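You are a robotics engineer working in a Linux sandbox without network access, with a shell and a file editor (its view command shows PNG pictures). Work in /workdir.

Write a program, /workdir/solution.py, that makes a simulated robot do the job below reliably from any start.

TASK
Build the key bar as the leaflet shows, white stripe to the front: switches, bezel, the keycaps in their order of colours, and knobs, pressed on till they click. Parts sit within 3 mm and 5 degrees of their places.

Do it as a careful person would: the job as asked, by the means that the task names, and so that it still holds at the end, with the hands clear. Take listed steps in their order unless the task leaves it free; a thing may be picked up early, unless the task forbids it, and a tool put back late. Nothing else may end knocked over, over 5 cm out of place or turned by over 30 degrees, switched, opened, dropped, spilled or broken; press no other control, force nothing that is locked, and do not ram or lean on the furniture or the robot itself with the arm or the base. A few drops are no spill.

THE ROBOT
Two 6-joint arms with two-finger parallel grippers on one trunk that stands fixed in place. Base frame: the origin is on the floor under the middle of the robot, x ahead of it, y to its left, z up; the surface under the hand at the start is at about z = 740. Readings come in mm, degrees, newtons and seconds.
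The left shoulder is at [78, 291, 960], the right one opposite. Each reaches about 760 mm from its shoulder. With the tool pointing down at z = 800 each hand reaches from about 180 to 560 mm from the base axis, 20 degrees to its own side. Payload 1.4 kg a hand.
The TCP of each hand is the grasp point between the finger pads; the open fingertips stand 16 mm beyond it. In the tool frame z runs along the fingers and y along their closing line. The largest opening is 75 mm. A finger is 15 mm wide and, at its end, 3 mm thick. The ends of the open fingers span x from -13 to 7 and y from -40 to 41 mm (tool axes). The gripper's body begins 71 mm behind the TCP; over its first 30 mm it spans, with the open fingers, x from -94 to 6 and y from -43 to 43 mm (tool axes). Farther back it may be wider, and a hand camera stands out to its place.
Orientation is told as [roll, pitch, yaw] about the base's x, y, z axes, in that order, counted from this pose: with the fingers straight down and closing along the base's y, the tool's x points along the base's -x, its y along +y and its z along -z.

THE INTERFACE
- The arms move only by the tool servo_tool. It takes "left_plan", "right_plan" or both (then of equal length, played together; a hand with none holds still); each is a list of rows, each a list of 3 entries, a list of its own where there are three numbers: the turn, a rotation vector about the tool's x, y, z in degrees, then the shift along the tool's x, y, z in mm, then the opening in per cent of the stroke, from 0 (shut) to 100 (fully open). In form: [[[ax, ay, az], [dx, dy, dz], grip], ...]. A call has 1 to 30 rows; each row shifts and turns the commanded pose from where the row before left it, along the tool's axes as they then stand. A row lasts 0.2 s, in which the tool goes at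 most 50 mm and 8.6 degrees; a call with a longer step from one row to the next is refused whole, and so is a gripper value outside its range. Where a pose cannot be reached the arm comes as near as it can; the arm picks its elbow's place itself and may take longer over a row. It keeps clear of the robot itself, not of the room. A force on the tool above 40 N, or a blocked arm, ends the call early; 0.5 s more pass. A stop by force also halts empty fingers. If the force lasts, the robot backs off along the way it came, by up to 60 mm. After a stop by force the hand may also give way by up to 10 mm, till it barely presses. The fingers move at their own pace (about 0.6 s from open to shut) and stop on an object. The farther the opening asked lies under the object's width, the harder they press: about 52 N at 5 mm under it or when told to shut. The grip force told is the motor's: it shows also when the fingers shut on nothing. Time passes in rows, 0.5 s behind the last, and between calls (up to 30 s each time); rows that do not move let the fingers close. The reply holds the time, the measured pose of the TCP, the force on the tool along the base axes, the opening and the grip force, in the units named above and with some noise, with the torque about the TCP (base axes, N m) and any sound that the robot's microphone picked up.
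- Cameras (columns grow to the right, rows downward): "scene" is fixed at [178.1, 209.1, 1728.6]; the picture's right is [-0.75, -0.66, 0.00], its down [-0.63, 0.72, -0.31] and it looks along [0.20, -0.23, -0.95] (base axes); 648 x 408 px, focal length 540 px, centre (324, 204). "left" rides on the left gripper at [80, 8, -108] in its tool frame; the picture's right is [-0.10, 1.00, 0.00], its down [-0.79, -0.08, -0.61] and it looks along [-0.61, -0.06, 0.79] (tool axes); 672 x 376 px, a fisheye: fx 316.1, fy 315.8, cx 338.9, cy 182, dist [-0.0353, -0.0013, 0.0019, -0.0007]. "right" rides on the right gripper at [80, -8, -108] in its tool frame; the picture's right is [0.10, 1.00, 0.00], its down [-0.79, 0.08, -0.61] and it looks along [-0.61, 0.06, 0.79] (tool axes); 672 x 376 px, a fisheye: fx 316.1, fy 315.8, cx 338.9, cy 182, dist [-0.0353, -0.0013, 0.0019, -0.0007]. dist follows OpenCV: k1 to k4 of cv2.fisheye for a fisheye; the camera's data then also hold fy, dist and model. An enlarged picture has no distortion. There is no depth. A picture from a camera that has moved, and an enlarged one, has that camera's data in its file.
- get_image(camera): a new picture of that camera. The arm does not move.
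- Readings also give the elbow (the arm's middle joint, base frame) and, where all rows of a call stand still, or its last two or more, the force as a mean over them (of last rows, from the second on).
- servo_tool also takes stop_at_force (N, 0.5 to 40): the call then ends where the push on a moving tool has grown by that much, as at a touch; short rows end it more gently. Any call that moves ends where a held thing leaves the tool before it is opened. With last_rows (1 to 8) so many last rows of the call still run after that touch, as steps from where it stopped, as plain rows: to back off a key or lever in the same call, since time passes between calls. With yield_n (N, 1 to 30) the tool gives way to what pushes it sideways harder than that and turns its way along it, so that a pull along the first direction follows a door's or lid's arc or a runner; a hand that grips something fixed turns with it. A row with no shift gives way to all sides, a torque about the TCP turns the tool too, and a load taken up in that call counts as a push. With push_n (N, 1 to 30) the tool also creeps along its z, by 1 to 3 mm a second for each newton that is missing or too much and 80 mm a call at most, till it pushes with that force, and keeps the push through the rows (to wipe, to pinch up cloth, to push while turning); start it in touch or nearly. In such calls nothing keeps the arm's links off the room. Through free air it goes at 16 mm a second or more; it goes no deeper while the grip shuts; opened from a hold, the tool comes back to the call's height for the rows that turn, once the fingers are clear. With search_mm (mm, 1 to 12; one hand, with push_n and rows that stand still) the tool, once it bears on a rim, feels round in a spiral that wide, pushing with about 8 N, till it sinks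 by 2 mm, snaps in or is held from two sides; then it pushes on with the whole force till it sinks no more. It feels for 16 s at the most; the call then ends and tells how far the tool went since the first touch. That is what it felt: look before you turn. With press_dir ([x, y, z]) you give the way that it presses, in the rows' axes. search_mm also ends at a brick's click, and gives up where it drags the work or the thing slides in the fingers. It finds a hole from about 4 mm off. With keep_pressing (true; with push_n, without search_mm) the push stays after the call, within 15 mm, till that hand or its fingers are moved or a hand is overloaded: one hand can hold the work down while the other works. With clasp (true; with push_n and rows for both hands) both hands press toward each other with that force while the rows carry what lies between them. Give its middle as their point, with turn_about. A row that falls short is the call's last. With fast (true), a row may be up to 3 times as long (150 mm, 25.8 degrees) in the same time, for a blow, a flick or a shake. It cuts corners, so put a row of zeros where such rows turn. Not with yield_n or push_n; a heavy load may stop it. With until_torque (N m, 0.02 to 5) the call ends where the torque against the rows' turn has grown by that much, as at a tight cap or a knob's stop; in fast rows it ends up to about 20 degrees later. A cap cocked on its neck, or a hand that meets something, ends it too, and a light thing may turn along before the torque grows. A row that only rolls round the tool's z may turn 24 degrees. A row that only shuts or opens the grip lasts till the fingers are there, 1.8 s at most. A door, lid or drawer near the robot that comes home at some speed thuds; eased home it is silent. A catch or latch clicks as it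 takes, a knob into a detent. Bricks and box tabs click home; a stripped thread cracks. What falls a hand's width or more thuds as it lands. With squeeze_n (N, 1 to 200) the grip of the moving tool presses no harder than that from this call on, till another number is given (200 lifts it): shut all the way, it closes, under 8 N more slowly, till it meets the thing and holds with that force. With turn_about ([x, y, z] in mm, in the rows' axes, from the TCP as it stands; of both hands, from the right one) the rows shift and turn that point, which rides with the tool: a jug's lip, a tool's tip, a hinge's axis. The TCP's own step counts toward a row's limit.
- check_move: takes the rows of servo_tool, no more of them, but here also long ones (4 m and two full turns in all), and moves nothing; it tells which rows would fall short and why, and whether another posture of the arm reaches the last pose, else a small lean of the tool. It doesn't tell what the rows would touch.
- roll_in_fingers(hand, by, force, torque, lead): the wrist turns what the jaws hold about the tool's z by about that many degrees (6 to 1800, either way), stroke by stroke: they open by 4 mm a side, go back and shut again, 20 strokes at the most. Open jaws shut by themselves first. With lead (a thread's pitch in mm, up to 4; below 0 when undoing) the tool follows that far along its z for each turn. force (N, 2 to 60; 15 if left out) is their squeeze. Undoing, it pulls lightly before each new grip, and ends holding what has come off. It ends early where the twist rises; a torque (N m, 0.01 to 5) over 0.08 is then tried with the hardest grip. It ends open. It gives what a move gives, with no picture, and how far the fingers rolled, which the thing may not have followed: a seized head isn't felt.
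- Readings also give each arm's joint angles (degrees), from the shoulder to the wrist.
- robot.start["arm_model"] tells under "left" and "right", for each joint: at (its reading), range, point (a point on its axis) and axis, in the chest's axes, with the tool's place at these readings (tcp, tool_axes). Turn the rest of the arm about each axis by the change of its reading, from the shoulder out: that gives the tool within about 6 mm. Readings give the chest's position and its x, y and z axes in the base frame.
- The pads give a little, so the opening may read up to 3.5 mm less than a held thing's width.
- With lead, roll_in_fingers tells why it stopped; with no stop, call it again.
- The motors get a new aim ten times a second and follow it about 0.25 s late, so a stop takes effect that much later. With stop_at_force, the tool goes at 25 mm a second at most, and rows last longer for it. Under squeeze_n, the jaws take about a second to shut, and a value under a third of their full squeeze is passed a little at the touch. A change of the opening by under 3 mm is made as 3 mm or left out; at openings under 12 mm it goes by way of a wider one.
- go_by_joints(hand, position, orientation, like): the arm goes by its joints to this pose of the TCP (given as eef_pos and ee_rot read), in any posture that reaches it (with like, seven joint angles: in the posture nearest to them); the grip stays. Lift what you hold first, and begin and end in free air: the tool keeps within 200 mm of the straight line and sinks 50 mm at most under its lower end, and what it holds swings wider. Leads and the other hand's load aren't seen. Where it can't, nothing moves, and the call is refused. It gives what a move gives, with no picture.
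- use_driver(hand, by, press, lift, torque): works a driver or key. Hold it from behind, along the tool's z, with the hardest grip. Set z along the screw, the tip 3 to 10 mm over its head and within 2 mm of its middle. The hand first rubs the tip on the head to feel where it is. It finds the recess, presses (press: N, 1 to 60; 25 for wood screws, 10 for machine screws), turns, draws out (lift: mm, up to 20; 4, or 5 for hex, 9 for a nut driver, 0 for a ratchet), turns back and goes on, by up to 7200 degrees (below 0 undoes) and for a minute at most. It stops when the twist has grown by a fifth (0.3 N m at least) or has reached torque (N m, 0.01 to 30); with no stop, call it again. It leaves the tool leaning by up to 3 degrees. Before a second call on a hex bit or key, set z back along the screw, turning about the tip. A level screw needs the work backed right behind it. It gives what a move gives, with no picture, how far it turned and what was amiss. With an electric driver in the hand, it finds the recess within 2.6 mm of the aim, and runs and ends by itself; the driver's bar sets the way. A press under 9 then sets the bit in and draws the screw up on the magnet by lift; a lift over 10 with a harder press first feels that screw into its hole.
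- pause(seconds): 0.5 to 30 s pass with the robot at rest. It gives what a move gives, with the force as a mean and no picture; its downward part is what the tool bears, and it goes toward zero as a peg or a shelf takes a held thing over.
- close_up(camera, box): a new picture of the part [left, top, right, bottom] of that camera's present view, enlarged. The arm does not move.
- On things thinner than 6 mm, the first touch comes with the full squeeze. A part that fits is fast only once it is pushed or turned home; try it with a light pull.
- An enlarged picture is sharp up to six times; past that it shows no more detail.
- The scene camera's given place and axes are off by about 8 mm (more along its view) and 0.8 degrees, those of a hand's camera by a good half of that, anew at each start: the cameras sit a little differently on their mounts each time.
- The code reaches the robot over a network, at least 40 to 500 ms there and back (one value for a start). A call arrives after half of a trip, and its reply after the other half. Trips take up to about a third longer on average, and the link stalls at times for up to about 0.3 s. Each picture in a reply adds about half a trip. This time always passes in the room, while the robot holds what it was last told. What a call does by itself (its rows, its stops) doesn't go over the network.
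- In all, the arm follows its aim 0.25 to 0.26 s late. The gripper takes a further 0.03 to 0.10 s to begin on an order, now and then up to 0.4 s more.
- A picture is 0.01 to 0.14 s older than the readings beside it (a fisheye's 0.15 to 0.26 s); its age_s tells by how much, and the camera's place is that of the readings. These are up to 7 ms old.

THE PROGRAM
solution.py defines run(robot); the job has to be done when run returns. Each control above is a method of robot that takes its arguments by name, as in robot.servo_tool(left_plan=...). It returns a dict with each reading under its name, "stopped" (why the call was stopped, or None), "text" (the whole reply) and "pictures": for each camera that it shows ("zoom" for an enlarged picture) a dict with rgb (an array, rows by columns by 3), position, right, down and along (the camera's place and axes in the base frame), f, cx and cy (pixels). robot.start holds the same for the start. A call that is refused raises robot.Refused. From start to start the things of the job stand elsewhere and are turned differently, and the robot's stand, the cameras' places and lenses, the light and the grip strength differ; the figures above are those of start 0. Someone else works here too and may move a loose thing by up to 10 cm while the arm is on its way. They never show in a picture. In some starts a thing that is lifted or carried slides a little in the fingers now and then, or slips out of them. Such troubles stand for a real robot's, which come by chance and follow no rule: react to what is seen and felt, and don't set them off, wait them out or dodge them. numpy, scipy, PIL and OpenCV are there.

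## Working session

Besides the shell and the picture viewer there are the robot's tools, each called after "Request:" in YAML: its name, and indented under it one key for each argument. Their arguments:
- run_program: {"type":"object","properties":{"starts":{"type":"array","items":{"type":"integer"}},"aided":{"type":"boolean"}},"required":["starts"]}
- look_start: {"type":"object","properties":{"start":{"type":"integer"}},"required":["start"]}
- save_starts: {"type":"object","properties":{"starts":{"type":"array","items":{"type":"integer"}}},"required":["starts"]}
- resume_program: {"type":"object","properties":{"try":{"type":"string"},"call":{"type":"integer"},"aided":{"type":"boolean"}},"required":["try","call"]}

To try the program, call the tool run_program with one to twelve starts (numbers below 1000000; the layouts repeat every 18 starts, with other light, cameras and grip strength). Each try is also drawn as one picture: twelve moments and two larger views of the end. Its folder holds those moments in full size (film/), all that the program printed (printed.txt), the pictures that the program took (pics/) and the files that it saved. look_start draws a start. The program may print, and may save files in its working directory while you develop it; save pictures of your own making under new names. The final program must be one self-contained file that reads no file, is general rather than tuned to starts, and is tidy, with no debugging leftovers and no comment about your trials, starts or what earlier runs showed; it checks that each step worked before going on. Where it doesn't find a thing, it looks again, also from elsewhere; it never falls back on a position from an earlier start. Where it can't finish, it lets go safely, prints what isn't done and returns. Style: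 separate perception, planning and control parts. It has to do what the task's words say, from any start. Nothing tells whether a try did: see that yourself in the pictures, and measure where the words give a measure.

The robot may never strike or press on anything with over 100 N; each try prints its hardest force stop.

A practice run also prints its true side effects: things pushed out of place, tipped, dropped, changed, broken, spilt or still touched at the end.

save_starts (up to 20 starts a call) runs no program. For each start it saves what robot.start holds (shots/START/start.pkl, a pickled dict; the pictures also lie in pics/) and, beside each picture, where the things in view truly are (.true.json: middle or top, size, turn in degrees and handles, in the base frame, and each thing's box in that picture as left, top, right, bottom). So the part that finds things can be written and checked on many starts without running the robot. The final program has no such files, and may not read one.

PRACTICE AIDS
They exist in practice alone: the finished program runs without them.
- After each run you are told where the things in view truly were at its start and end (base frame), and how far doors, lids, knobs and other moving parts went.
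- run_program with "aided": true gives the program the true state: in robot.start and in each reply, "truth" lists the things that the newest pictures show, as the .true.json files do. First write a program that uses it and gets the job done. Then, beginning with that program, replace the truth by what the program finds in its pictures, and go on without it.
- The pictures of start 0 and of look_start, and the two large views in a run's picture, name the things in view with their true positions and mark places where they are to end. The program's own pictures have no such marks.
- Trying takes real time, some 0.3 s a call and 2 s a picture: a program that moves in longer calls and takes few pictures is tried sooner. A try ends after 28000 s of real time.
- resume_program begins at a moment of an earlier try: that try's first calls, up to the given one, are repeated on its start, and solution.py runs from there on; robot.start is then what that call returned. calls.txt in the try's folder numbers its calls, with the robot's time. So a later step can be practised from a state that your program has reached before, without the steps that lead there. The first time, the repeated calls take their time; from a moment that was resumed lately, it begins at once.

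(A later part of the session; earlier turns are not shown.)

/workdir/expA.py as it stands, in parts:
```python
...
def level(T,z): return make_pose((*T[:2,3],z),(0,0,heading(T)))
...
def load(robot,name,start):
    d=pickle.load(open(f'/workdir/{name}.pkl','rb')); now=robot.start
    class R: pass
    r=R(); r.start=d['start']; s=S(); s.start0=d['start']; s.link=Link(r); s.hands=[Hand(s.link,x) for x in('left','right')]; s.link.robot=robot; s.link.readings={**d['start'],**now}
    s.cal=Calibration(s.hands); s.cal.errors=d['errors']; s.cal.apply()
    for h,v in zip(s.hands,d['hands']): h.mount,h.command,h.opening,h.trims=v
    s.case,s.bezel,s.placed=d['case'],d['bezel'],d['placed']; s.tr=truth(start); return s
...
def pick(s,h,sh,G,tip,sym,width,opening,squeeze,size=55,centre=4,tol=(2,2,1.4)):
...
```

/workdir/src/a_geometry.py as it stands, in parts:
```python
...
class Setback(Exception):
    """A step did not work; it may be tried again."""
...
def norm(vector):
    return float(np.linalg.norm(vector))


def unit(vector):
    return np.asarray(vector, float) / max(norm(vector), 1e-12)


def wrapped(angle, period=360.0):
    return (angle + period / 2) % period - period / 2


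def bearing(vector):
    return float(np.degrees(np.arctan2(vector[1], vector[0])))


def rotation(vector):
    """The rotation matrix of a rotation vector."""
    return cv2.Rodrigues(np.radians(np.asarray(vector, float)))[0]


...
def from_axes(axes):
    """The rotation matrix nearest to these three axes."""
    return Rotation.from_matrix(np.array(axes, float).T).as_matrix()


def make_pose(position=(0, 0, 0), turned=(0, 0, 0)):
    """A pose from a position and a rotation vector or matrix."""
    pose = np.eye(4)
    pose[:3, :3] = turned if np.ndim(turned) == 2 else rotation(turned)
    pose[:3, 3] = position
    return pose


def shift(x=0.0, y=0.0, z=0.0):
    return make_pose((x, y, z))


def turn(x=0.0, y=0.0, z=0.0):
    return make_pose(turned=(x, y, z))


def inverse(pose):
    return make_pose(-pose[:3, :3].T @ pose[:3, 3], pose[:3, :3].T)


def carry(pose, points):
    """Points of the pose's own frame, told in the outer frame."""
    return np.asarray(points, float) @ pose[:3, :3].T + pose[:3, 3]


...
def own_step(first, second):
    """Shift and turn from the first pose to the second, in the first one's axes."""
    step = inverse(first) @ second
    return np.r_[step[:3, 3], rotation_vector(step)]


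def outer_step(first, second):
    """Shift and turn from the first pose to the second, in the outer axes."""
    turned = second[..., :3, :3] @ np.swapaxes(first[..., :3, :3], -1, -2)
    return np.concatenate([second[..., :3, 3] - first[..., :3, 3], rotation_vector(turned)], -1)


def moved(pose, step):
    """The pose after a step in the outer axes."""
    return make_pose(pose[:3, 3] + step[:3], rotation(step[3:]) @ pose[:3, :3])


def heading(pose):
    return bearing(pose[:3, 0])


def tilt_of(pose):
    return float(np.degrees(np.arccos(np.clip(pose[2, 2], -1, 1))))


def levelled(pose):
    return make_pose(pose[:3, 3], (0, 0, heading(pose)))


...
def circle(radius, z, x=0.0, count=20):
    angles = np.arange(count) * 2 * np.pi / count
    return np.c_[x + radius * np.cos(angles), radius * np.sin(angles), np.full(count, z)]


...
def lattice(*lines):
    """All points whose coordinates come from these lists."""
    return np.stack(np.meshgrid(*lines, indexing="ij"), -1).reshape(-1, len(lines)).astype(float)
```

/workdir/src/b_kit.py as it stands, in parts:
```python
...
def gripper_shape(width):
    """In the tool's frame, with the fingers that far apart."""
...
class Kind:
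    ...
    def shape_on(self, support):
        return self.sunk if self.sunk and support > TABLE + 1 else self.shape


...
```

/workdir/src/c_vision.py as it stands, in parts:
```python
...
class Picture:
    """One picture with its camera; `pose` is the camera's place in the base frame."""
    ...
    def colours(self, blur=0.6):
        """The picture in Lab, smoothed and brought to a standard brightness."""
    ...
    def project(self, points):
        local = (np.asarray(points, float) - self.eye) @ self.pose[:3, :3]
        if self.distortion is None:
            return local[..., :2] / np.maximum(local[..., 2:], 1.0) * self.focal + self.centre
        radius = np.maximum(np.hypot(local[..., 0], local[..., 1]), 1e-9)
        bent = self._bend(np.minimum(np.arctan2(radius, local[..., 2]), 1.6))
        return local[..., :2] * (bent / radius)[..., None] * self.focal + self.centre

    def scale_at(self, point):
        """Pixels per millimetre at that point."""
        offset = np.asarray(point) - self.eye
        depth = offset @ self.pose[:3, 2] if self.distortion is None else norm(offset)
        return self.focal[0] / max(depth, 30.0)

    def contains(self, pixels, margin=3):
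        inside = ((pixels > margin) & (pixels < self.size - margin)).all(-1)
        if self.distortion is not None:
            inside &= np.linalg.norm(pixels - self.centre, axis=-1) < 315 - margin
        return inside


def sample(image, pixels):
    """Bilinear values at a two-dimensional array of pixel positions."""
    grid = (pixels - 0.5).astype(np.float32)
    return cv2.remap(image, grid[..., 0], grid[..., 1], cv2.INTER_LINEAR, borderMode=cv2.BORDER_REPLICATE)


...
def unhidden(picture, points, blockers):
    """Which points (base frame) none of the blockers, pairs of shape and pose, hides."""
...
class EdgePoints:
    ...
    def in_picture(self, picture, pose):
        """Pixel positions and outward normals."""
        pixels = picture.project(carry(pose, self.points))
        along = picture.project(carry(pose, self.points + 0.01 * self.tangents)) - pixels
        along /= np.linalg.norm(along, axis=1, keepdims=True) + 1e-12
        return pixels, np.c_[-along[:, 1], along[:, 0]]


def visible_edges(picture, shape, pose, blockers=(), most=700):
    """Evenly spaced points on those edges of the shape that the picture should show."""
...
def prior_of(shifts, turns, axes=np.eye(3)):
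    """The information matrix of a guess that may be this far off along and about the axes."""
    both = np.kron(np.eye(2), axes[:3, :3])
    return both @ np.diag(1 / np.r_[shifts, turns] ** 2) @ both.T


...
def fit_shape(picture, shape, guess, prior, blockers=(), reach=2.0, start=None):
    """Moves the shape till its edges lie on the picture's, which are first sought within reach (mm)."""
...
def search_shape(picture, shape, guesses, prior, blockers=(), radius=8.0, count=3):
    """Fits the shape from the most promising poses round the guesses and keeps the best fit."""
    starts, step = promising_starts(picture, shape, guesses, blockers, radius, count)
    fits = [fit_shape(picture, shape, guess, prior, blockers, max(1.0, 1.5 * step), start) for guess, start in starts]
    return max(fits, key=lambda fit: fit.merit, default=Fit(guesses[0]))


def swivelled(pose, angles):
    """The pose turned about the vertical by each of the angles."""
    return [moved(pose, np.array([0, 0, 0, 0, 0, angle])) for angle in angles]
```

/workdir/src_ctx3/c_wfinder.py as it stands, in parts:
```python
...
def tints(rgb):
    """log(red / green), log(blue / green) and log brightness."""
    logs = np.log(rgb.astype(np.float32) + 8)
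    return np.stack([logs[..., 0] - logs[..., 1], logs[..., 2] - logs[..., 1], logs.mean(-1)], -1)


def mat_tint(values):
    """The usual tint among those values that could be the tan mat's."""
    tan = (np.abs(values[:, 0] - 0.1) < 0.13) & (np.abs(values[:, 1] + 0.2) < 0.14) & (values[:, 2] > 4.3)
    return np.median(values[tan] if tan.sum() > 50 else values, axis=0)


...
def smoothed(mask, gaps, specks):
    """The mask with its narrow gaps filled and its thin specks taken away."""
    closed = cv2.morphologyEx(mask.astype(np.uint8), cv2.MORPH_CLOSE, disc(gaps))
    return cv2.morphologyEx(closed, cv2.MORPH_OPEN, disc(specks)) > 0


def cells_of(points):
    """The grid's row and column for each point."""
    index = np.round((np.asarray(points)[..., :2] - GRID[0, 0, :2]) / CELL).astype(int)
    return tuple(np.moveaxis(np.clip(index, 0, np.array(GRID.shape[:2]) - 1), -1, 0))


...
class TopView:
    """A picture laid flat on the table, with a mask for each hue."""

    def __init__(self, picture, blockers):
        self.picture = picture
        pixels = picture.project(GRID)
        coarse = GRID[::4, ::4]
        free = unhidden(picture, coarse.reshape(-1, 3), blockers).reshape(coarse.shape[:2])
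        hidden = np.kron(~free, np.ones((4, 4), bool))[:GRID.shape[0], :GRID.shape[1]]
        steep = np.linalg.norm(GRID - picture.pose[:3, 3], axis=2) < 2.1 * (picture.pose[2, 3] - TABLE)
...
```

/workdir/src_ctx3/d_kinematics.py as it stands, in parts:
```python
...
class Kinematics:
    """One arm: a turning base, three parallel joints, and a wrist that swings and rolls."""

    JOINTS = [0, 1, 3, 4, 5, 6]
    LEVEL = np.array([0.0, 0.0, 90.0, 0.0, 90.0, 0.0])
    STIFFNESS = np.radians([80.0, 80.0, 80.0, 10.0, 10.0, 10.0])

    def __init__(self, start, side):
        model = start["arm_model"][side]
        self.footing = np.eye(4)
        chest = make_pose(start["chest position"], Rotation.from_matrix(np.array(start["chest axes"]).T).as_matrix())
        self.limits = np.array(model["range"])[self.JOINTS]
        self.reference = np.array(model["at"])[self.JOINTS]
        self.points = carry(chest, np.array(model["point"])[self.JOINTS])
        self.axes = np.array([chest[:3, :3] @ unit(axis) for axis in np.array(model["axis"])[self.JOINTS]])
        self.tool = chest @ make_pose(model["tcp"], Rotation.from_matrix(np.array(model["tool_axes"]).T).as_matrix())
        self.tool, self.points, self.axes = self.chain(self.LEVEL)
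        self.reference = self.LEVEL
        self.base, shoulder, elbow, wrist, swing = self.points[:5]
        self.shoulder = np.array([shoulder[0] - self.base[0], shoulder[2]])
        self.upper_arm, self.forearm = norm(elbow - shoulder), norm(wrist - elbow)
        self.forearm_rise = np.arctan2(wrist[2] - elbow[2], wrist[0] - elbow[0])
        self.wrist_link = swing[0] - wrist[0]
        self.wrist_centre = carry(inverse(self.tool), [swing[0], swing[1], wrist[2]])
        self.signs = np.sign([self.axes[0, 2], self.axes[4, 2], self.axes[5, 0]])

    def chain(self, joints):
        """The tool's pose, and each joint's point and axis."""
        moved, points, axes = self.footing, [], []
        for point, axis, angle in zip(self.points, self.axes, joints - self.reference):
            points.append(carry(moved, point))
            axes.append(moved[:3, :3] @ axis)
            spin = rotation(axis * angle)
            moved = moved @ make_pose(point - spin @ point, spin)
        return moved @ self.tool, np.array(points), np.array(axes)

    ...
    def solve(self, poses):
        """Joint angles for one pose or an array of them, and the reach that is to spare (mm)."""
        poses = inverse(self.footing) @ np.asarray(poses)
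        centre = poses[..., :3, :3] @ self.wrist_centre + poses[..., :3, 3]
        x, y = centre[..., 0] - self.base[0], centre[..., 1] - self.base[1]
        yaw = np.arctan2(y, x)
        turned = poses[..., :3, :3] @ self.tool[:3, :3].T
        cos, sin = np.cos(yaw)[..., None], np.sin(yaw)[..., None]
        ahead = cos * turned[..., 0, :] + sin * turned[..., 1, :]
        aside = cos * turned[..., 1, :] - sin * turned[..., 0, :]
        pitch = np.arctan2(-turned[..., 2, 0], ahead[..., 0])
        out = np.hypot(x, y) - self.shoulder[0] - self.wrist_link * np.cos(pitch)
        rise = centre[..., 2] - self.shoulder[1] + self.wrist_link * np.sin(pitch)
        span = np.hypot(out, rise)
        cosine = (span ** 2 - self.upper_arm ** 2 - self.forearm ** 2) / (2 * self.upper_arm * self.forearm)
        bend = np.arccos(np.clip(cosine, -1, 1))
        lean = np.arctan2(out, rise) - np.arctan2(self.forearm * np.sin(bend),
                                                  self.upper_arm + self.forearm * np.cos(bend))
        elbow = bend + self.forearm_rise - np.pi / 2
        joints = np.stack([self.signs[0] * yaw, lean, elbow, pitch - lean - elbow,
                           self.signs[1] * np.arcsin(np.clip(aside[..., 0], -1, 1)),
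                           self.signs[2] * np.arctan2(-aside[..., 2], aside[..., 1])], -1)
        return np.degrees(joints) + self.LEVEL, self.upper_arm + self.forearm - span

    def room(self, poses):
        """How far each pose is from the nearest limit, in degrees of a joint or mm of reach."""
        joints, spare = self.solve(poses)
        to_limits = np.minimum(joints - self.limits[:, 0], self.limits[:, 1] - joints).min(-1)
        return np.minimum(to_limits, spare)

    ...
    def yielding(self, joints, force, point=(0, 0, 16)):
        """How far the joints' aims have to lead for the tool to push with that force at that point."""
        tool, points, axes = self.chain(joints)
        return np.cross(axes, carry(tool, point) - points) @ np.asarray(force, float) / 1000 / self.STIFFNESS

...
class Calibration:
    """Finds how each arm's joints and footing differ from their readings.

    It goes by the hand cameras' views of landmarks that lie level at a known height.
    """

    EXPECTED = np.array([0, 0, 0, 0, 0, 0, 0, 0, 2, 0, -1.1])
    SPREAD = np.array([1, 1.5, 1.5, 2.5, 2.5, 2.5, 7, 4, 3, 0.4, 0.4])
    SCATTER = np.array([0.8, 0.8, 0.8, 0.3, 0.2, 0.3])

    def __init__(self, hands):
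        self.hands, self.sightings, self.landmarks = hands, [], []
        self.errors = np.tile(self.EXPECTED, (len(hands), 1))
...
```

```bash
cd /workdir && cat > src/d_topview.py <<'EOF'
# ======================================================================================
# Perception: telling things by their colour in a view from above
# ======================================================================================

CELL = 1.5
GRID = np.dstack(np.meshgrid(np.arange(170, 880, CELL), np.arange(-640, 640, CELL), [TABLE + 6], indexing="ij"))

# Each hue as log(red / green) and log(blue / green), counted from the mat's own.
HUES = dict(mat=(0, 0), red=(0.9, 0.07), orange=(0.47, -0.6), yellow=(0.08, -0.9), green=(-0.66, -0.37),
            blue=(-0.45, 0.66), brown=(0.3, -0.1), pink=(0.3, 0.25), grey=(-0.08, 0.14),
            mint=(-0.45, 0.02), teal=(-0.7, 0.25))


def tints(rgb):
    """log(red / green), log(blue / green) and log brightness."""
    logs = np.log(rgb.astype(np.float32) + 8)
    return np.stack([logs[..., 0] - logs[..., 1], logs[..., 2] - logs[..., 1], logs.mean(-1)], -1)


def mat_tint(values):
    """The usual tint among those values that could be the tan mat's."""
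    tan = (np.abs(values[:, 0] - 0.1) < 0.13) & (np.abs(values[:, 1] + 0.2) < 0.14) & (values[:, 2] > 4.3)
    return np.median(values[tan] if tan.sum() > 50 else values, axis=0)


def distances_to(mask):
    return cv2.distanceTransform((~mask).astype(np.uint8), cv2.DIST_L2, 5) * CELL


def grown(mask, distance):
    return distances_to(mask) <= distance


def smoothed(mask, gaps, specks):
    """The mask with its narrow gaps filled and its thin specks taken away."""
    return grown(~grown(~grown(mask, gaps / 2), gaps / 2 + specks / 2), specks / 2)


def cells_of(points):
    """The grid's row and column for each point."""
    index = np.round((np.asarray(points)[..., :2] - GRID[0, 0, :2]) / CELL).astype(int)
    return tuple(np.moveaxis(np.clip(index, 0, np.array(GRID.shape[:2]) - 1), -1, 0))


def footprint(*groups):
    """The cells under the convex outline of each group of points."""
    mask = np.zeros(GRID.shape[:2], np.uint8)
    for points in groups:
        cv2.fillConvexPoly(mask, cv2.convexHull(np.stack(cells_of(points)[::-1], -1).astype(np.int32)), 1)
    return mask > 0


def regions(mask, smallest, largest=np.inf):
    """The mask's connected parts of such an area, each as a mask."""
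    _, labels, boxes, _ = cv2.connectedComponentsWithStats(mask.astype(np.uint8))
    areas = boxes[1:, 4] * CELL ** 2
    return [labels == 1 + index for index in np.flatnonzero((areas > smallest) & (areas < largest))]


@dataclass
class Patch:
    """A patch of colour: the rectangle round it, the height of what it lies on, and what it could be."""
    pose: np.ndarray
    size: np.ndarray
    support: float
    kinds: list


class TopView:
    """A picture laid flat on the table, with a mask for each hue."""

    def __init__(self, picture, blockers):
        pixels = picture.project(GRID)
        coarse = GRID[::4, ::4]
        free = unhidden(picture, coarse.reshape(-1, 3), blockers).reshape(coarse.shape[:2])
        hidden = np.kron(~free, np.ones((4, 4), bool))[:GRID.shape[0], :GRID.shape[1]]
        steep = np.linalg.norm(GRID - picture.eye, axis=2) < 2.1 * (picture.eye[2] - TABLE)
        self.seen = picture.contains(pixels) & steep & ~grown(hidden, 12)
        values = tints(sample(picture.rgb, pixels))
        self.tints = values - mat_tint(values[self.seen])
        nearest = np.argmin([np.hypot(*(self.tints[..., :2] - hue).transpose(2, 0, 1)) for hue in HUES.values()], 0)
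        self.masks = {name: (nearest == index) & self.seen for index, name in enumerate(HUES)}
        brightness = self.tints[..., 2]
        self.masks["dark"] = self.mask("grey", "mat") & (brightness < -0.9)
        self.masks["white"] = self.masks["grey"] & (brightness > -0.12)
        self.masks["mat"] &= ~self.masks["dark"]
        self.masks["grey"] &= ~self.mask("dark", "white")
        self.foreign = smoothed(smoothed(self.mask("mint", "teal"), 0, 16), 90, 40)
        self.paper = footprint(*(GRID[part] for part in regions(smoothed(smoothed(self.masks["white"], 6, 18), 80, 50), 0)))

    def mask(self, *names):
        return np.any([self.masks[name] for name in names], axis=0)

    def patches(self, mask, smallest, largest, kinds):
        """The mask's patches of such an area, but none on the leaflet or on a neighbouring mat."""
        elsewhere, found = grown(self.foreign, 12) | self.paper, []
        for inside in regions(mask, smallest, largest):
            centre, size, angle = cv2.minAreaRect(GRID[inside][:, :2].astype(np.float32))
            pose = make_pose((*centre, TABLE + 6), (0, 0, angle + (90 if size[1] > size[0] else 0)))
            pink = self.masks["pink"][cells_of(carry(pose, np.vstack([circle(8, 0), circle(16, 0)])))]
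            if elsewhere[inside].mean() < 0.3:
                support = HOLDER if max(pink[:20].mean(), pink[20:].mean()) > 0.35 else TABLE
                found.append(Patch(pose, np.sort(size)[::-1], support, kinds))
        return found

    def long_patches(self, kind, *hues):
        solid = smoothed(smoothed(self.mask(*hues), 3, 5), 26, 28)
        return [patch for patch in self.patches(solid, 6000, 26000, [kind])
                if 185 < patch.size[0] < 290 and patch.size[1] < 130]

    def candidates(self, covered):
        """Patches that could be parts; `covered` tells whether the bezel lies on the case."""
        if covered:
            found = self.long_patches(CASE, "brown", "grey", "dark", *CAPS)
        else:
            found = self.long_patches(CASE, "grey") + self.long_patches(BEZEL, "brown")
        for colour, cap in CAPS.items():
            if colour != "white":
                found += self.patches(smoothed(self.masks[colour], 3, 7), 120, 1200, [cap])
        pale = smoothed(self.mask("white", "dark") | self.masks["grey"] & grown(self.masks["white"], 6), 8, 8)
        return found + [patch for patch in self.patches(pale, 110, 1500, [SWITCH, KNOB, CAPS["white"]])
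                        if patch.size[0] < 60]

    def front_edge(self):
        """How clearly the table's bright front edge shows, and how far ahead it lies for each column."""
        light = cv2.GaussianBlur(self.tints[..., 2], (0, 0), 1.0)
        drop = np.where(self.seen & np.roll(self.seen, 5, 0), np.clip(light - np.roll(light, 5, 0), -0.1, 0.2), 0)
        columns = np.flatnonzero(np.abs(GRID[0, :, 1]) < 400)[::3]
        rows = np.flatnonzero((GRID[:, 0, 0] > 200) & (GRID[:, 0, 0] < 460))
        slopes = np.tan(np.radians(np.arange(-6, 6.1, 0.5)))
        lifts = np.round(slopes[:, None] * GRID[0, columns, 1] / CELL).astype(int)
        scores = drop[np.maximum(rows[None, :, None] + lifts[:, None], 0), columns].mean(2)
        slope, row = np.unravel_index(scores.argmax(), scores.shape)
        return float(scores.max()), GRID[rows[row], 0, 0] + slopes[slope] * GRID[0, :, 1]
EOF
cat > src/e_things.py <<'EOF'
# ======================================================================================
# Perception: recognising things, and measuring them from near
# ======================================================================================

@dataclass(eq=False)
class Thing:
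    """A part that lies loose, or the case with what has been fitted to it."""
    kind: Kind
    shape: Shape
    pose: np.ndarray
    support: float

    @property
    def upright(self):
        return tilt_of(self.pose) < 25

    @property
    def middle(self):
        return carry(self.pose, self.shape.middle)

    @property
    def corners(self):
        return carry(self.pose, self.shape.corners)


def settled(shape, pose, eye, support):
    """The pose slid along the line of sight till the shape rests at the support's height."""
    ray = carry(pose, shape.middle) - eye
    gap = carry(pose, shape.corners)[:, 2].min() - support
    return shift(*(-ray * gap / ray[2])) @ pose


def convincing(fit, kind):
    return fit.support > 0.55 and fit.length > (200 if kind.long else 25)


def recognise(picture, patch, shape_of_bar, blockers):
    """The thing that explains the patch best, with its fit; upright things are tried first."""
    found = []
    for tipped in (False, True):
        for kind in patch.kinds:
            support = TABLE if kind is CASE else patch.support
            shape = shape_of_bar if kind is CASE else kind.shape if tipped else kind.shape_on(support)
            yaws = (-5, 0, 5) if kind.long else range(0, 360 if tipped else kind.period, 15)
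            guesses = [settled(shape, patch.pose @ turn(z=yaw) @ turn(y=tip) @ shift(*-shape.middle), picture.eye, support)
                       for tip in (kind.tipped if tipped else (0,)) for yaw in yaws]
            if guesses:
                prior = prior_of((20, 20, 8), (8, 8, 10) if tipped else (3, 3, 10))
                fit = search_shape(picture, shape, guesses, prior, blockers, 21 if kind.long else 9, 4)
                fit = fit_shape(picture, shape, fit.pose, prior, blockers, 1.0)
                found.append((Thing(kind, shape, fit.pose, support), fit))
        thing, fit = max(found, key=lambda pair: pair[1].support * convincing(pair[1], pair[0].kind))
        if fit.support > 0.8:
            break
    log("   seen", patch.pose[:2, 3], patch.support, [(t.kind.name, round(f.support, 2), round(f.length), round(tilt_of(f.pose))) for t, f in found], "dz", round(thing.corners[:, 2].min() - thing.support, 1))  #DEV
    shot("seen", picture, [(thing.shape, fit.pose)], blockers, fit.support < 0.75, patch=patch)  #DEV
    return (thing, fit) if convincing(fit, thing.kind) else None


def stripe_evidence(picture, case, blockers):
    """Up to 1 if the stripe is where this pose of the case has it, down to -1 if it is on the other side."""
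    eye = carry(inverse(case), picture.eye)
    side = np.sign(eye[1])
    points = carry(case, lattice((-10.2, -3.5), [side * BAR_WIDTH / 2], np.arange(-45, 46, 3))[:, ::-1])
    pixels = picture.project(points)
    shown = (picture.contains(pixels) & unhidden(picture, points, blockers)).reshape(2, -1).all(0)
    if abs(eye[1]) - BAR_WIDTH / 2 < 0.3 * norm(eye) or shown.mean() < 0.5:
        return 0.0
    stripe, above = sample(picture.colours(), pixels.reshape(2, -1, 2))[:, shown, 0]
    log("   stripe", side, round((abs(eye[1]) - 24) / norm(eye), 2), np.median(stripe), np.median(above))  #DEV
    return float(-side * np.clip(np.median(stripe - above) / 8 - 1, -1, 1))


def find_again(picture, thing, blockers, radius):
    """Fits a thing that should lie within that radius of where it was last seen."""
    turns = (0,) if radius < 5 else (-3, 0, 3) if thing.kind.long else (-10, 0, 10)
    lean = 0.7 if thing.upright else 4
    for height in (1.2, 6):
        prior = prior_of((radius, radius, height), (lean, lean, 1 + radius / 2))
        fit = search_shape(picture, thing.shape, swivelled(thing.pose, turns), prior, blockers, radius)
        if convincing(fit, thing.kind):
            break
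    return fit


def find_in_hand(picture, shape, tool, held, blockers):
    """Fits a held part; tells also whether it has slid away from where it was held."""
    steady = fit_shape(picture, shape, tool @ held, prior_of((0.25, 0.25, 0.25), (0.7, 0.7, 1.5), tool), blockers, 1.0)
    if steady.support > 0.8:
        return steady, False
    guesses = [tool @ shift(z=slide) @ held for slide in range(-4, 9, 2)]
    slid = search_shape(picture, shape, guesses, prior_of((1, 0.3, 1.5), (0.7, 3, 1.5), tool), blockers, 2.5, 5)
    return (slid, True) if slid.merit > 1.25 * steady.merit else (steady, False)


# ======================================================================================
# Perception: the scene as a whole
# ======================================================================================

@dataclass(eq=False)
class Sighting:
    """A thing as one view shows it; `seen` is its pose in the tool's frame."""
    thing: Thing
    fit: Fit
    seen: np.ndarray
    stripe: float


@dataclass(eq=False)
class View:
    """A hand camera's whole picture with the things recognised in it."""
    hand: "Hand"
    read_joints: np.ndarray
    picture: Picture
    gripper: Shape
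    sightings: list = field(default_factory=list)

    def top_view(self):
        """Places the picture and its things by the hand's present calibration."""
        tool = self.hand.arm.forward(self.read_joints + self.hand.offsets)
        self.picture.pose = tool @ self.hand.mount
        for sighting in self.sightings:
            thing, pose = sighting.thing, tool @ sighting.seen
            thing.pose = settled(thing.shape, levelled(pose) if thing.upright else pose, self.picture.eye, thing.support)
        return TopView(self.picture, [(self.gripper, tool)])


class Scene:
    """The case (`bar`), the loose parts, the heights of all else, and the mat's free ground."""

    def __init__(self, views):
        tops = [view.top_view() for view in views]
        ranked = sorted(((sighting, view.picture) for view in views for sighting in view.sightings),
                        key=lambda pair: -pair[0].fit.support ** 3 * pair[1].scale_at(pair[0].thing.middle))
        self.bar, self.loose = self.turned_by_stripe([s for s, _ in ranked if s.thing.kind is CASE]), []
        for sighting, picture in ranked:
            thing = sighting.thing
            known = any(norm(other.middle[:2] - thing.middle[:2]) < 14 or other.kind is thing.kind is BEZEL
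                        for other in self.loose)
            if thing.kind is not CASE and not known and self.apart_from_bar(thing, picture):
                self.loose.append(thing)
        self.fixtures, self.ground = self.map_table(tops)

    @staticmethod
    def turned_by_stripe(sightings):
        """The best sighting of the case, turned as the stripe tells; None if that is in doubt."""
        if not sightings:
            return None
        bar = sightings[0].thing
        evidence = sum(sighting.stripe * np.sign(sighting.thing.pose[:3, 0] @ bar.pose[:3, 0]) for sighting in sightings)
        bar.pose = bar.pose @ turn(z=180 * (evidence < 0))
        return bar if abs(evidence) > 0.7 else None

    def apart_from_bar(self, thing, picture):
        return self.bar is None or unhidden(picture, thing.middle[None], [(self.bar.shape, self.bar.pose)])[0]

    @property
    def things(self):
        return self.loose + ([self.bar] if self.bar else [])

    def map_table(self, tops):
        seen, mat, pink = (np.any([pick(top) for top in tops], 0) for pick in
                           (lambda top: top.seen, lambda top: top.masks["mat"], lambda top: top.masks["pink"]))
        paper, foreign = np.any([top.paper for top in tops], 0), np.any([top.foreign for top in tops], 0)
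        holders = footprint(*(GRID[part] for part in regions(smoothed(smoothed(pink & ~mat, 0, 6), 34, 20), 1000)),
                            *(thing.corners for thing in self.loose if thing.support == HOLDER))
        explained = grown(footprint(*(thing.corners for thing in self.things)) | holders, 20)
        unknown = smoothed(seen & ~mat & ~explained, 0, 10)
        fixtures = np.select([paper, unknown, holders], [TABLE + 15 + 2 * distances_to(~paper), TABLE + 18, HOLDER - 0.6], TABLE)
        clearness, edge = max((top.front_edge() for top in tops), key=lambda found: found[0])
        if clearness < 0.05:
            edge = min((thing.corners[:, 0].min() for thing in self.things), default=np.inf)
        log("   edge", round(clearness, 2), np.mean(edge))  #DEV
        return fixtures.astype(np.float32), smoothed(seen, 30, 0) & ~grown(foreign, 20) & (GRID[..., 0] > edge + 5)

    def heights(self, without=(), margin=0.0):
        """The height at each cell, with everything grown by the margin and these things left out."""
        heights = self.fixtures.copy()
        for thing in set(self.things) - set(without):
            for vertices, _ in thing.shape.solids:
                corners = carry(thing.pose, vertices)
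                heights = np.maximum(heights, footprint(corners) * np.float32(corners[:, 2].max()))
        return cv2.dilate(heights, cv2.getStructuringElement(cv2.MORPH_ELLIPSE, (2 * round(margin / CELL) + 1,) * 2))

    def room_on_mat(self, without=(), edge_bonus=20.0):
        """How far each cell is from the nearest obstacle; the mat's edge may be that much nearer."""
        room = np.minimum(distances_to(self.heights(without) > TABLE + 1), distances_to(~self.ground) + edge_bonus)
        return room * self.ground
EOF
cat > src/f_kinematics.py <<'EOF'
# ======================================================================================
# Planning: the arms' kinematics and their calibration
# ======================================================================================

class Kinematics:
    """One arm: a turning base, three parallel joints, and a wrist that swings and rolls."""

    JOINTS = [0, 1, 3, 4, 5, 6]
    LEVEL = np.array([0.0, 0.0, 90.0, 0.0, 90.0, 0.0])
    STIFFNESS = np.radians([80.0, 80.0, 80.0, 10.0, 10.0, 10.0])

    def __init__(self, start, side):
        model = start["arm_model"][side]
        self.footing = np.eye(4)
        chest = make_pose(start["chest position"], from_axes(start["chest axes"]))
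        self.limits = np.array(model["range"])[self.JOINTS]
        self.reference = np.array(model["at"])[self.JOINTS]
        self.points = carry(chest, np.array(model["point"])[self.JOINTS])
        self.axes = np.array([chest[:3, :3] @ unit(axis) for axis in np.array(model["axis"])[self.JOINTS]])
        self.tool = chest @ make_pose(model["tcp"], from_axes(model["tool_axes"]))
        self.tool, self.points, self.axes = self.chain(self.LEVEL)
        self.reference = self.LEVEL
        self.base, shoulder, elbow, wrist, swing = self.points[:5]
        self.shoulder = np.array([shoulder[0] - self.base[0], shoulder[2]])
        self.upper_arm, self.forearm = norm(elbow - shoulder), norm(wrist - elbow)
        self.forearm_rise = np.arctan2(wrist[2] - elbow[2], wrist[0] - elbow[0])
        self.wrist_link = swing[0] - wrist[0]
        self.wrist_centre = carry(inverse(self.tool), [swing[0], swing[1], wrist[2]])
        self.signs = np.sign([self.axes[0, 2], self.axes[4, 2], self.axes[5, 0]])

    def chain(self, joints):
        """The tool's pose, and each joint's point and axis."""
        link, points, axes = self.footing, [], []
        for point, axis, angle in zip(self.points, self.axes, joints - self.reference):
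            points.append(carry(link, point))
            axes.append(link[:3, :3] @ axis)
            spin = rotation(axis * angle)
            link = link @ make_pose(point - spin @ point, spin)
        return link @ self.tool, np.array(points), np.array(axes)

    def forward(self, joints):
        return self.chain(joints)[0]

    def solve(self, poses):
        """Joint angles for one pose or an array of them, and the reach that is to spare (mm)."""
        poses = inverse(self.footing) @ np.asarray(poses)
        centre = poses[..., :3, :3] @ self.wrist_centre + poses[..., :3, 3]
        x, y = centre[..., 0] - self.base[0], centre[..., 1] - self.base[1]
        yaw = np.arctan2(y, x)
        turned = poses[..., :3, :3] @ self.tool[:3, :3].T
        cos, sin = np.cos(yaw)[..., None], np.sin(yaw)[..., None]
        ahead = cos * turned[..., 0, :] + sin * turned[..., 1, :]
        aside = cos * turned[..., 1, :] - sin * turned[..., 0, :]
        pitch = np.arctan2(-turned[..., 2, 0], ahead[..., 0])
        out = np.hypot(x, y) - self.shoulder[0] - self.wrist_link * np.cos(pitch)
        rise = centre[..., 2] - self.shoulder[1] + self.wrist_link * np.sin(pitch)
        longest = self.upper_arm + self.forearm - 2
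        span = np.minimum(np.hypot(out, rise), longest)
        cosine = (span ** 2 - self.upper_arm ** 2 - self.forearm ** 2) / (2 * self.upper_arm * self.forearm)
        bend = np.arccos(np.clip(cosine, -1, 1))
        lean = np.arctan2(out, rise) - np.arctan2(self.forearm * np.sin(bend),
                                                  self.upper_arm + self.forearm * np.cos(bend))
        elbow = bend + self.forearm_rise - np.pi / 2
        joints = np.stack([self.signs[0] * yaw, lean, elbow, pitch - lean - elbow,
                           self.signs[1] * np.arcsin(np.clip(aside[..., 0], -1, 1)),
                           self.signs[2] * np.arctan2(-aside[..., 2], aside[..., 1])], -1)
        return np.degrees(joints) + self.LEVEL, longest - np.hypot(out, rise)

    def room(self, poses):
        """How far each pose is from the nearest limit, in degrees of a joint or mm of reach."""
        joints, spare = self.solve(poses)
        to_limits = np.minimum(joints - self.limits[:, 0], self.limits[:, 1] - joints).min(-1)
        return np.minimum(to_limits, spare)

    def joints_for(self, poses):
        return self.solve(poses)[0]

    def yielding(self, joints, force, point=(0, 0, 16)):
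        """How far the joints' aims have to lead for the tool to push with that force at that point."""
        tool, points, axes = self.chain(joints)
        return np.cross(axes, carry(tool, point) - points) @ np.asarray(force, float) / 1000 / self.STIFFNESS

    def station(self, radius, inward, height, tilt, roll):
        """A pose of the tool at that distance from the arm's base, swung inward and tilted outward."""
        side = np.sign(self.base[1])
        return (shift(*self.base[:2]) @ turn(z=-side * inward) @ shift(radius, 0, height)
                @ turn(z=side * roll) @ POINTING_DOWN @ turn(y=-tilt))

    @staticmethod
    def vertical(pose, rise, pace=20.0):
        count = int(abs(rise) / pace) + 1
        return [shift(z=rise * step / count) @ pose for step in range(1, count + 1)] if abs(rise) > 1 else []

    def swing(self, first, last, pace=40.0):
        """Poses along an arc round the arm's base; what is level at both ends stays level."""
        ends = np.array([first[:3, 3], last[:3, 3]]) - self.base * (1, 1, 0)
        polar = np.array([(norm(end[:2]), bearing(end), end[2]) for end in ends])
        rolls = [wrapped(bearing(pose[:3, 1]) - 90 - angle) + angle for pose, angle in zip((first, last), polar[:, 1])]
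        yaw = rolls[1] - rolls[0]
        lean = own_step(turn(z=yaw) @ first, last)[3:]
        count = int(max(norm(ends[1] - ends[0]), 6.5 * abs(yaw), 6.5 * norm(lean)) / pace) + 1
        poses = []
        for share in np.arange(1, count + 1) / count:
            radius, angle, height = polar[0] + share * (polar[1] - polar[0])
            position = carry(shift(*self.base[:2]) @ turn(z=angle), (radius, 0, height))
            poses.append(make_pose(position, rotation(UP * yaw * share) @ first[:3, :3] @ rotation(lean * share)))
        return poses

    def route(self, start, end, points):
        """Poses along a way that rises till these points of the tool clear all parts, swings across, and sinks."""
        first, last = (shift(z=max(TRAVEL_HEIGHT - carry(pose, points)[:, 2].min(), 0)) @ pose for pose in (start, end))
        return (self.vertical(start, first[2, 3] - start[2, 3]) + self.swing(first, last)
                + self.vertical(last, end[2, 3] - last[2, 3]))


TRAVEL_HEIGHT = TABLE + 60


class Calibration:
    """Finds how each arm's joints and footing differ from their readings.

    It goes by the hand cameras' views of the things that are one of a kind and lie level at a known height.
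    """

    EXPECTED = np.array([0, 0, 0, 0, 0, 0, 0, 0, 2, 0, -1.1])
    SPREAD = np.array([1, 1.5, 1.5, 2.5, 2.5, 2.5, 7, 4, 3, 0.4, 0.4])

    def __init__(self, hands, views):
        self.hands, self.views, self.marks = hands, views, {}
        rows = [self.row_for(index, sighting) for index, view in enumerate(views) for sighting in view.sightings
                if sighting.thing.upright and sighting.thing.kind not in (SWITCH, KNOB)]
        if not rows:
            raise Setback("none of the parts is in view")
        self.view_index, self.mark_index, self.seen, self.weights = (np.array(column) for column in zip(*rows))

    def row_for(self, index, sighting):
        thing, eye = sighting.thing, self.views[index].picture.eye
        mark = self.marks.setdefault(thing.kind, thing.pose)
        apart = heading(mark) - heading(thing.pose)
        doubt = np.r_[(thing.middle - eye) * (0.003 if thing.kind.long else 0.015), 0, 0, 0]
        scatter = np.diag([1, 1, 1] + [0.3 if thing.kind.long else 3] * 3) ** 2
        covariance = 0.5 * np.linalg.inv(sighting.fit.information) + scatter + np.outer(doubt, doubt)
        return (index, list(self.marks).index(thing.kind), sighting.seen @ turn(z=apart - wrapped(apart, thing.kind.period)),
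                np.linalg.inv(np.linalg.cholesky(covariance)))

    @staticmethod
    def footing(hand, errors):
        return make_pose(hand.model.base + errors[6:9], (*errors[9:], 0)) @ shift(*-hand.model.base)

    def split(self, values):
        errors, moves = np.split(values, [len(self.hands) * len(self.EXPECTED)])
        return dict(zip(self.hands, self.EXPECTED + self.SPREAD * errors.reshape(len(self.hands), -1))), moves.reshape(-1, 3)

    def misfits(self, values):
        errors, moves = self.split(values)
        tools = np.array([self.footing(view.hand, errors[view.hand])
                          @ view.hand.model.forward(view.read_joints + errors[view.hand][:6]) for view in self.views])
        marks = np.array([moved(mark, np.array([x, y, 0, 0, 0, angle]))
                          for mark, (x, y, angle) in zip(self.marks.values(), moves)])
        steps = outer_step(marks[self.mark_index], tools[self.view_index] @ self.seen)
        return np.r_[values[:-moves.size], moves.ravel() / 200, (self.weights @ steps[..., None]).ravel()]

    def apply(self):
        values = np.zeros(len(self.hands) * len(self.EXPECTED) + 3 * len(self.marks))
        result = least_squares(self.misfits, values, loss="soft_l1", max_nfev=20)
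        result = least_squares(self.misfits, result.x, loss="cauchy", f_scale=2, max_nfev=10)
        for hand, errors in self.split(result.x)[0].items():
            hand.offsets, hand.arm.footing = errors[:6], self.footing(hand, errors)
            log("calibration", hand.side, errors, len(self.seen), result.fun[-6 * len(self.seen):].reshape(-1, 6).std(0))  #DEV
EOF
cat > lib.py <<'EOF'
import pickle, sys, time, os, json, glob
exec(open('/workdir/devhooks.py').read())
for _f in sorted(glob.glob('/workdir/src/*.py')):
    exec(compile(open(_f).read(),_f,'exec'))
np.set_printoptions(precision=2,suppress=True,linewidth=170)
def back(name):
    d=pickle.load(open(name+'.pkl','rb')); T=d['pose']
    p=Picture(dict(rgb=d['rgb'],f=d['f'][0],fy=d['f'][1],cx=d['c'][0],cy=d['c'][1],dist=d['dist'],position=T[:3,3],right=T[:3,0],down=T[:3,1],along=T[:3,2])); p.d=d; return p
def truth(start):
    out=[]
    for f in sorted(glob.glob(f'/workdir/shots/{start%18}/pics/*.true.json')):
        d=json.load(open(f)); d=d if isinstance(d,list) else d['things']
        for t in d:
            if not any(t['name']==o['name'] and t['centre']==o['centre'] for o in out): out.append(t)
    return out
def true_pose(t):
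    z=dict(case=760,bezel=753,switch=752,keycap=740,knob=740)[t['name'].split()[-1]]
    return make_pose((*t['centre'][:2],z),(0,0,t['yaw']))
EOF
cat > devhooks.py <<'EOF'
import pickle as _pickle, time as _time
import numpy as np, cv2
np.set_printoptions(precision=2,suppress=True,linewidth=250)
_log=None; _N=[0]; LOG_TO_STDOUT=False; SHOTS=True
def log(*a):
    global _log
    if LOG_TO_STDOUT: return print(*a)
    if _log is None: _log=open('log.txt','a')
    print(*a,file=_log,flush=True)
def draw(pic,items,bl=()):
    im=pic.rgb[...,::-1].copy()
    for shape,pose in items:
        e=visible_edges(pic,shape,pose,bl,most=250)
        if not len(e): continue
        for p in e.in_picture(pic,pose)[0]: cv2.circle(im,(int(p[0]*16-8),int(p[1]*16-8)),14,(255,0,255),-1,cv2.LINE_AA,4)
    return im
def keep(name,p,**k): _pickle.dump(dict(rgb=p.rgb,f=p.focal,c=p.centre,dist=p.distortion,pose=p.pose,**k),open(name+'.pkl','wb'))
def shot(tag,p,items=(),bl=(),full=False,**k):
    if not SHOTS: return
    _N[0]+=1; name=f'{_N[0]:03d}_{tag}'; log('   >',name)
    cv2.imwrite(name+'.jpg',draw(p,items,bl),[1,85])
    if full:
        if 'patch' in k: q=k['patch']; k['patch']=(q.pose,q.size,q.support,[c.name for c in q.kinds])
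        keep(name,p,blockers=[(s.solids,T) for s,T in bl],poses=[T for _,T in items],**k)
def P(T): return f'{T[:3,3]} yaw {heading(T):.1f} tilt {tilt_of(T):.1f}'
EOF
cat > t20.py <<'EOF'
exec(open('lib.py').read())
st=pickle.load(open('shots/0/start.pkl','rb')); rng=np.random.default_rng(0)
# targets: small things and bars over the working region
pts=np.c_[rng.uniform(270,760,500),rng.uniform(-400,440,500),np.full(500,746)]
bars=np.array([carry(make_pose((rng.uniform(330,745),rng.uniform(-280,380),755),(0,0,rng.uniform(0,180) if i%2 else rng.uniform(70,110))),lattice(np.linspace(-112,112,7),(-34,34),[0])) for i in range(500)])
def reach(p): return min(np.hypot(p[0]-60,p[1]-y) for y in (300,-300))
pts=pts[[reach(p)<730 for p in pts]]; bars=bars[[reach(b.mean(0))<735 for b in bars]]
ring=pts[:,None]+circle(20,0,count=6)
G=gripper_shape(0); cands=[];cov=[]
arms={}
for side in ('left','right'):
    K=Kinematics(st,side); p=Picture(st['pictures'][side]); T=make_pose(st[side+'_eef_pos'],Rotation.from_euler('xyz',st[side+'_ee_rot'],degrees=True).as_matrix())@POINTING_DOWN
    arms[side]=(K,p,inverse(T)@p.pose)
def cover(c):
    out=[]
    for K,p,M in arms.values():
        T=K.station(*c)
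        if K.room(T)<6: return None
        p.pose=T@M; o=[]
        for X in (ring,bars):
            q=X.reshape(-1,3); ok=p.contains(p.project(q),8)&unhidden(p,q,[(G,T)])&(np.linalg.norm(q-p.eye,axis=1)<1.7*(p.eye[2]-740)); o.append(ok.reshape(len(X),-1).all(1))
        out.append(np.r_[o[0],o[1]])
    return np.array(out)
for c in lattice(range(220,621,40),range(-10,51,12),(900,940,970,1000),(0,10,20,30),(-30,0,30)):
    if c[0]*np.sin(np.radians(c[1]))>330: continue
    v=cover(c)
    if v is not None: cands.append(c); cov.append(v)
cov=np.array(cov).astype(int); n=cov.sum(1); print(cov.shape)
val=np.array([0,1,1.35,1.5]+[1.55]*30)
def score(sel): return val[n[sel].sum(0)].mean()
def best(k,fixed=[]):
    sel=[]
    for i in range(k): sel.append(int(np.argmax(val[n[fixed+sel].sum(0)+n].mean(1))))
    for r in range(3):
        for i in range(k): rest=sel[:i]+sel[i+1:]; sel[i]=int(np.argmax(val[n[fixed+rest].sum(0)+n].mean(1)))
    return sel
for k in (4,5):
    sel=best(k); c=n[sel].sum(0); print(k,[cands[i] for i in sel],(c[:len(pts)]>0).mean(),(c[len(pts):]>0).mean(),(c[len(pts):]>1).mean())
    s2=best(4,sel); c=n[sel+s2].sum(0); print('  +',[cands[i] for i in s2],(c[:len(pts)]>0).mean(),(c[len(pts):]>0).mean(),(c[len(pts):]>1).mean())
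EOF
time python3 t20.py
```

```text
(1873, 2, 992)
4 [array([ 380.,   26., 1000.,   10.,    0.]), array([ 300.,   38., 1000.,    0.,   30.]), array([ 460.,   14., 1000.,   20.,    0.]), array([ 300.,    2., 1000.,    0.,   30.])] 0.9979674796747967 0.956 0.664
  + [array([ 380.,   50., 1000.,   10.,   30.]), array([ 460.,   14., 1000.,   20.,   30.]), array([ 260.,   38., 1000.,    0.,   30.]), array([ 380.,    2., 1000.,   10.,   30.])] 1.0 0.996 0.956
5 [array([ 300.,   26., 1000.,    0.,   30.]), array([ 300.,   38., 1000.,    0.,   30.]), array([ 460.,   14., 1000.,   20.,   30.]), array([ 300.,    2., 1000.,    0.,   30.]), array([ 380.,   26., 1000.,   10.,    0.])] 0.9979674796747967 0.958 0.786
  + [array([ 380.,    2., 1000.,   10.,   30.]), array([ 220.,  -10., 1000.,    0.,   30.]), array([ 460.,   14., 1000.,   20.,    0.]), array([ 220.,   50., 1000.,    0.,   30.])] 1.0 0.998 0.964
real	0m35.353s
user	0m34.308s
sys	0m0.362s
```

```bash
cd /workdir && cat runs/*/log.txt | grep -o "\['.*\]" | sed 's/[0-9.-]\+/N/g' | cut -c1-230 | sort | uniq -c | sort -rn | head -20; grep -h -i "stopped" runs/*/log.txt runs/*/printed.txt | cut -c1-200 | sed 's/[0-9.-]\+/N/g' | sort | uniq -c | sort -rn | head
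```

```text
     22 ['heard: snap']
     11 ['left hand out of reach, approached as far as the arm can: row N (row N: joint N at its end (N is at the shoulder); short by N mm and N degrees)']
      7 ['stops so far: N, the hardest at N N', 'stopped in row N (left hand): the force on the tool passed its limit at N N (the readings are from after the stop); the commanded pose is now the measured one']
      3 ['stops so far: N, the hardest at N N']
      1 ['the left tool went since the first touch: [N, N, N]']
      1 ['stops so far: N, the hardest at N N', 'stopped in row N (right hand): the force on the tool passed its limit at N N (the readings are from after the stop); the commanded pose is now the measured one']
      1 ['stopped in row N (left hand): the held thing left the tool; the commanded pose is now the measured one']
      2 N left  at [N N N] lag [N N N] F [ N N  N] w N stopped in row N (left hand): the force on the tool passed its limit at N N (the readings are from after the stop); the comm
      2 <run_path>NSetback: the left arm stopped: stopped in row N (left hand): the force on the tool passed its limit at N N (the readings are from after the stop); the commanded pose is now the measured on
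      1 {'stopped': None, 'text': 'left hand would fall short: row N (row N: joint N at its end (N is at the shoulder); short by N mm and N degrees; no clear posture reaches the last pose from here)', '
      1 taken dict_keys(['stopped', 'text', 'taken', 'truth', 'pictures'])
      1 chest axes: [[N, N, N], [N, N, N], [N, N, N]] dict_keys(['stopped', 'text', 'time_s', 'left_eef_pos', 'left_ee_rot', 'left_force', 'left_mean force', 'left_ft_torque', 'left_gripper_
      1 chest axes: [[N, N, N], [N, N, N], [N, N, N]] dict_keys(['stopped', 'text', 'time_s', 'left_eef_pos', 'left_ee_rot', 'left_force', 'left_ft_torque', 'left_gripper_width', 'left_grip_
      1 N left  at [N N N] lag [N N N] F [N  N   N] w N stopped in row N (left hand): the force on the tool passed its limit at N N (the readings are from after the stop); the comm
      1 N left  at [N N N] lag [N N N] F [ N N   N] w N stopped in row N (left hand): the force on the tool passed its limit at N N (the readings are from after the stop); the comm
      1 N left  at [N  N N] lag [N N N] F [N N  N] w N stopped in row N (left hand): the force on the tool passed its limit at N N (the readings are from after the stop); the comm
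      1 N left  at [N  N N] lag [N N N] F [N   N N] w N stopped in row N (left hand): the held thing left the tool; the commanded pose is now the measured one ['stopped i
```

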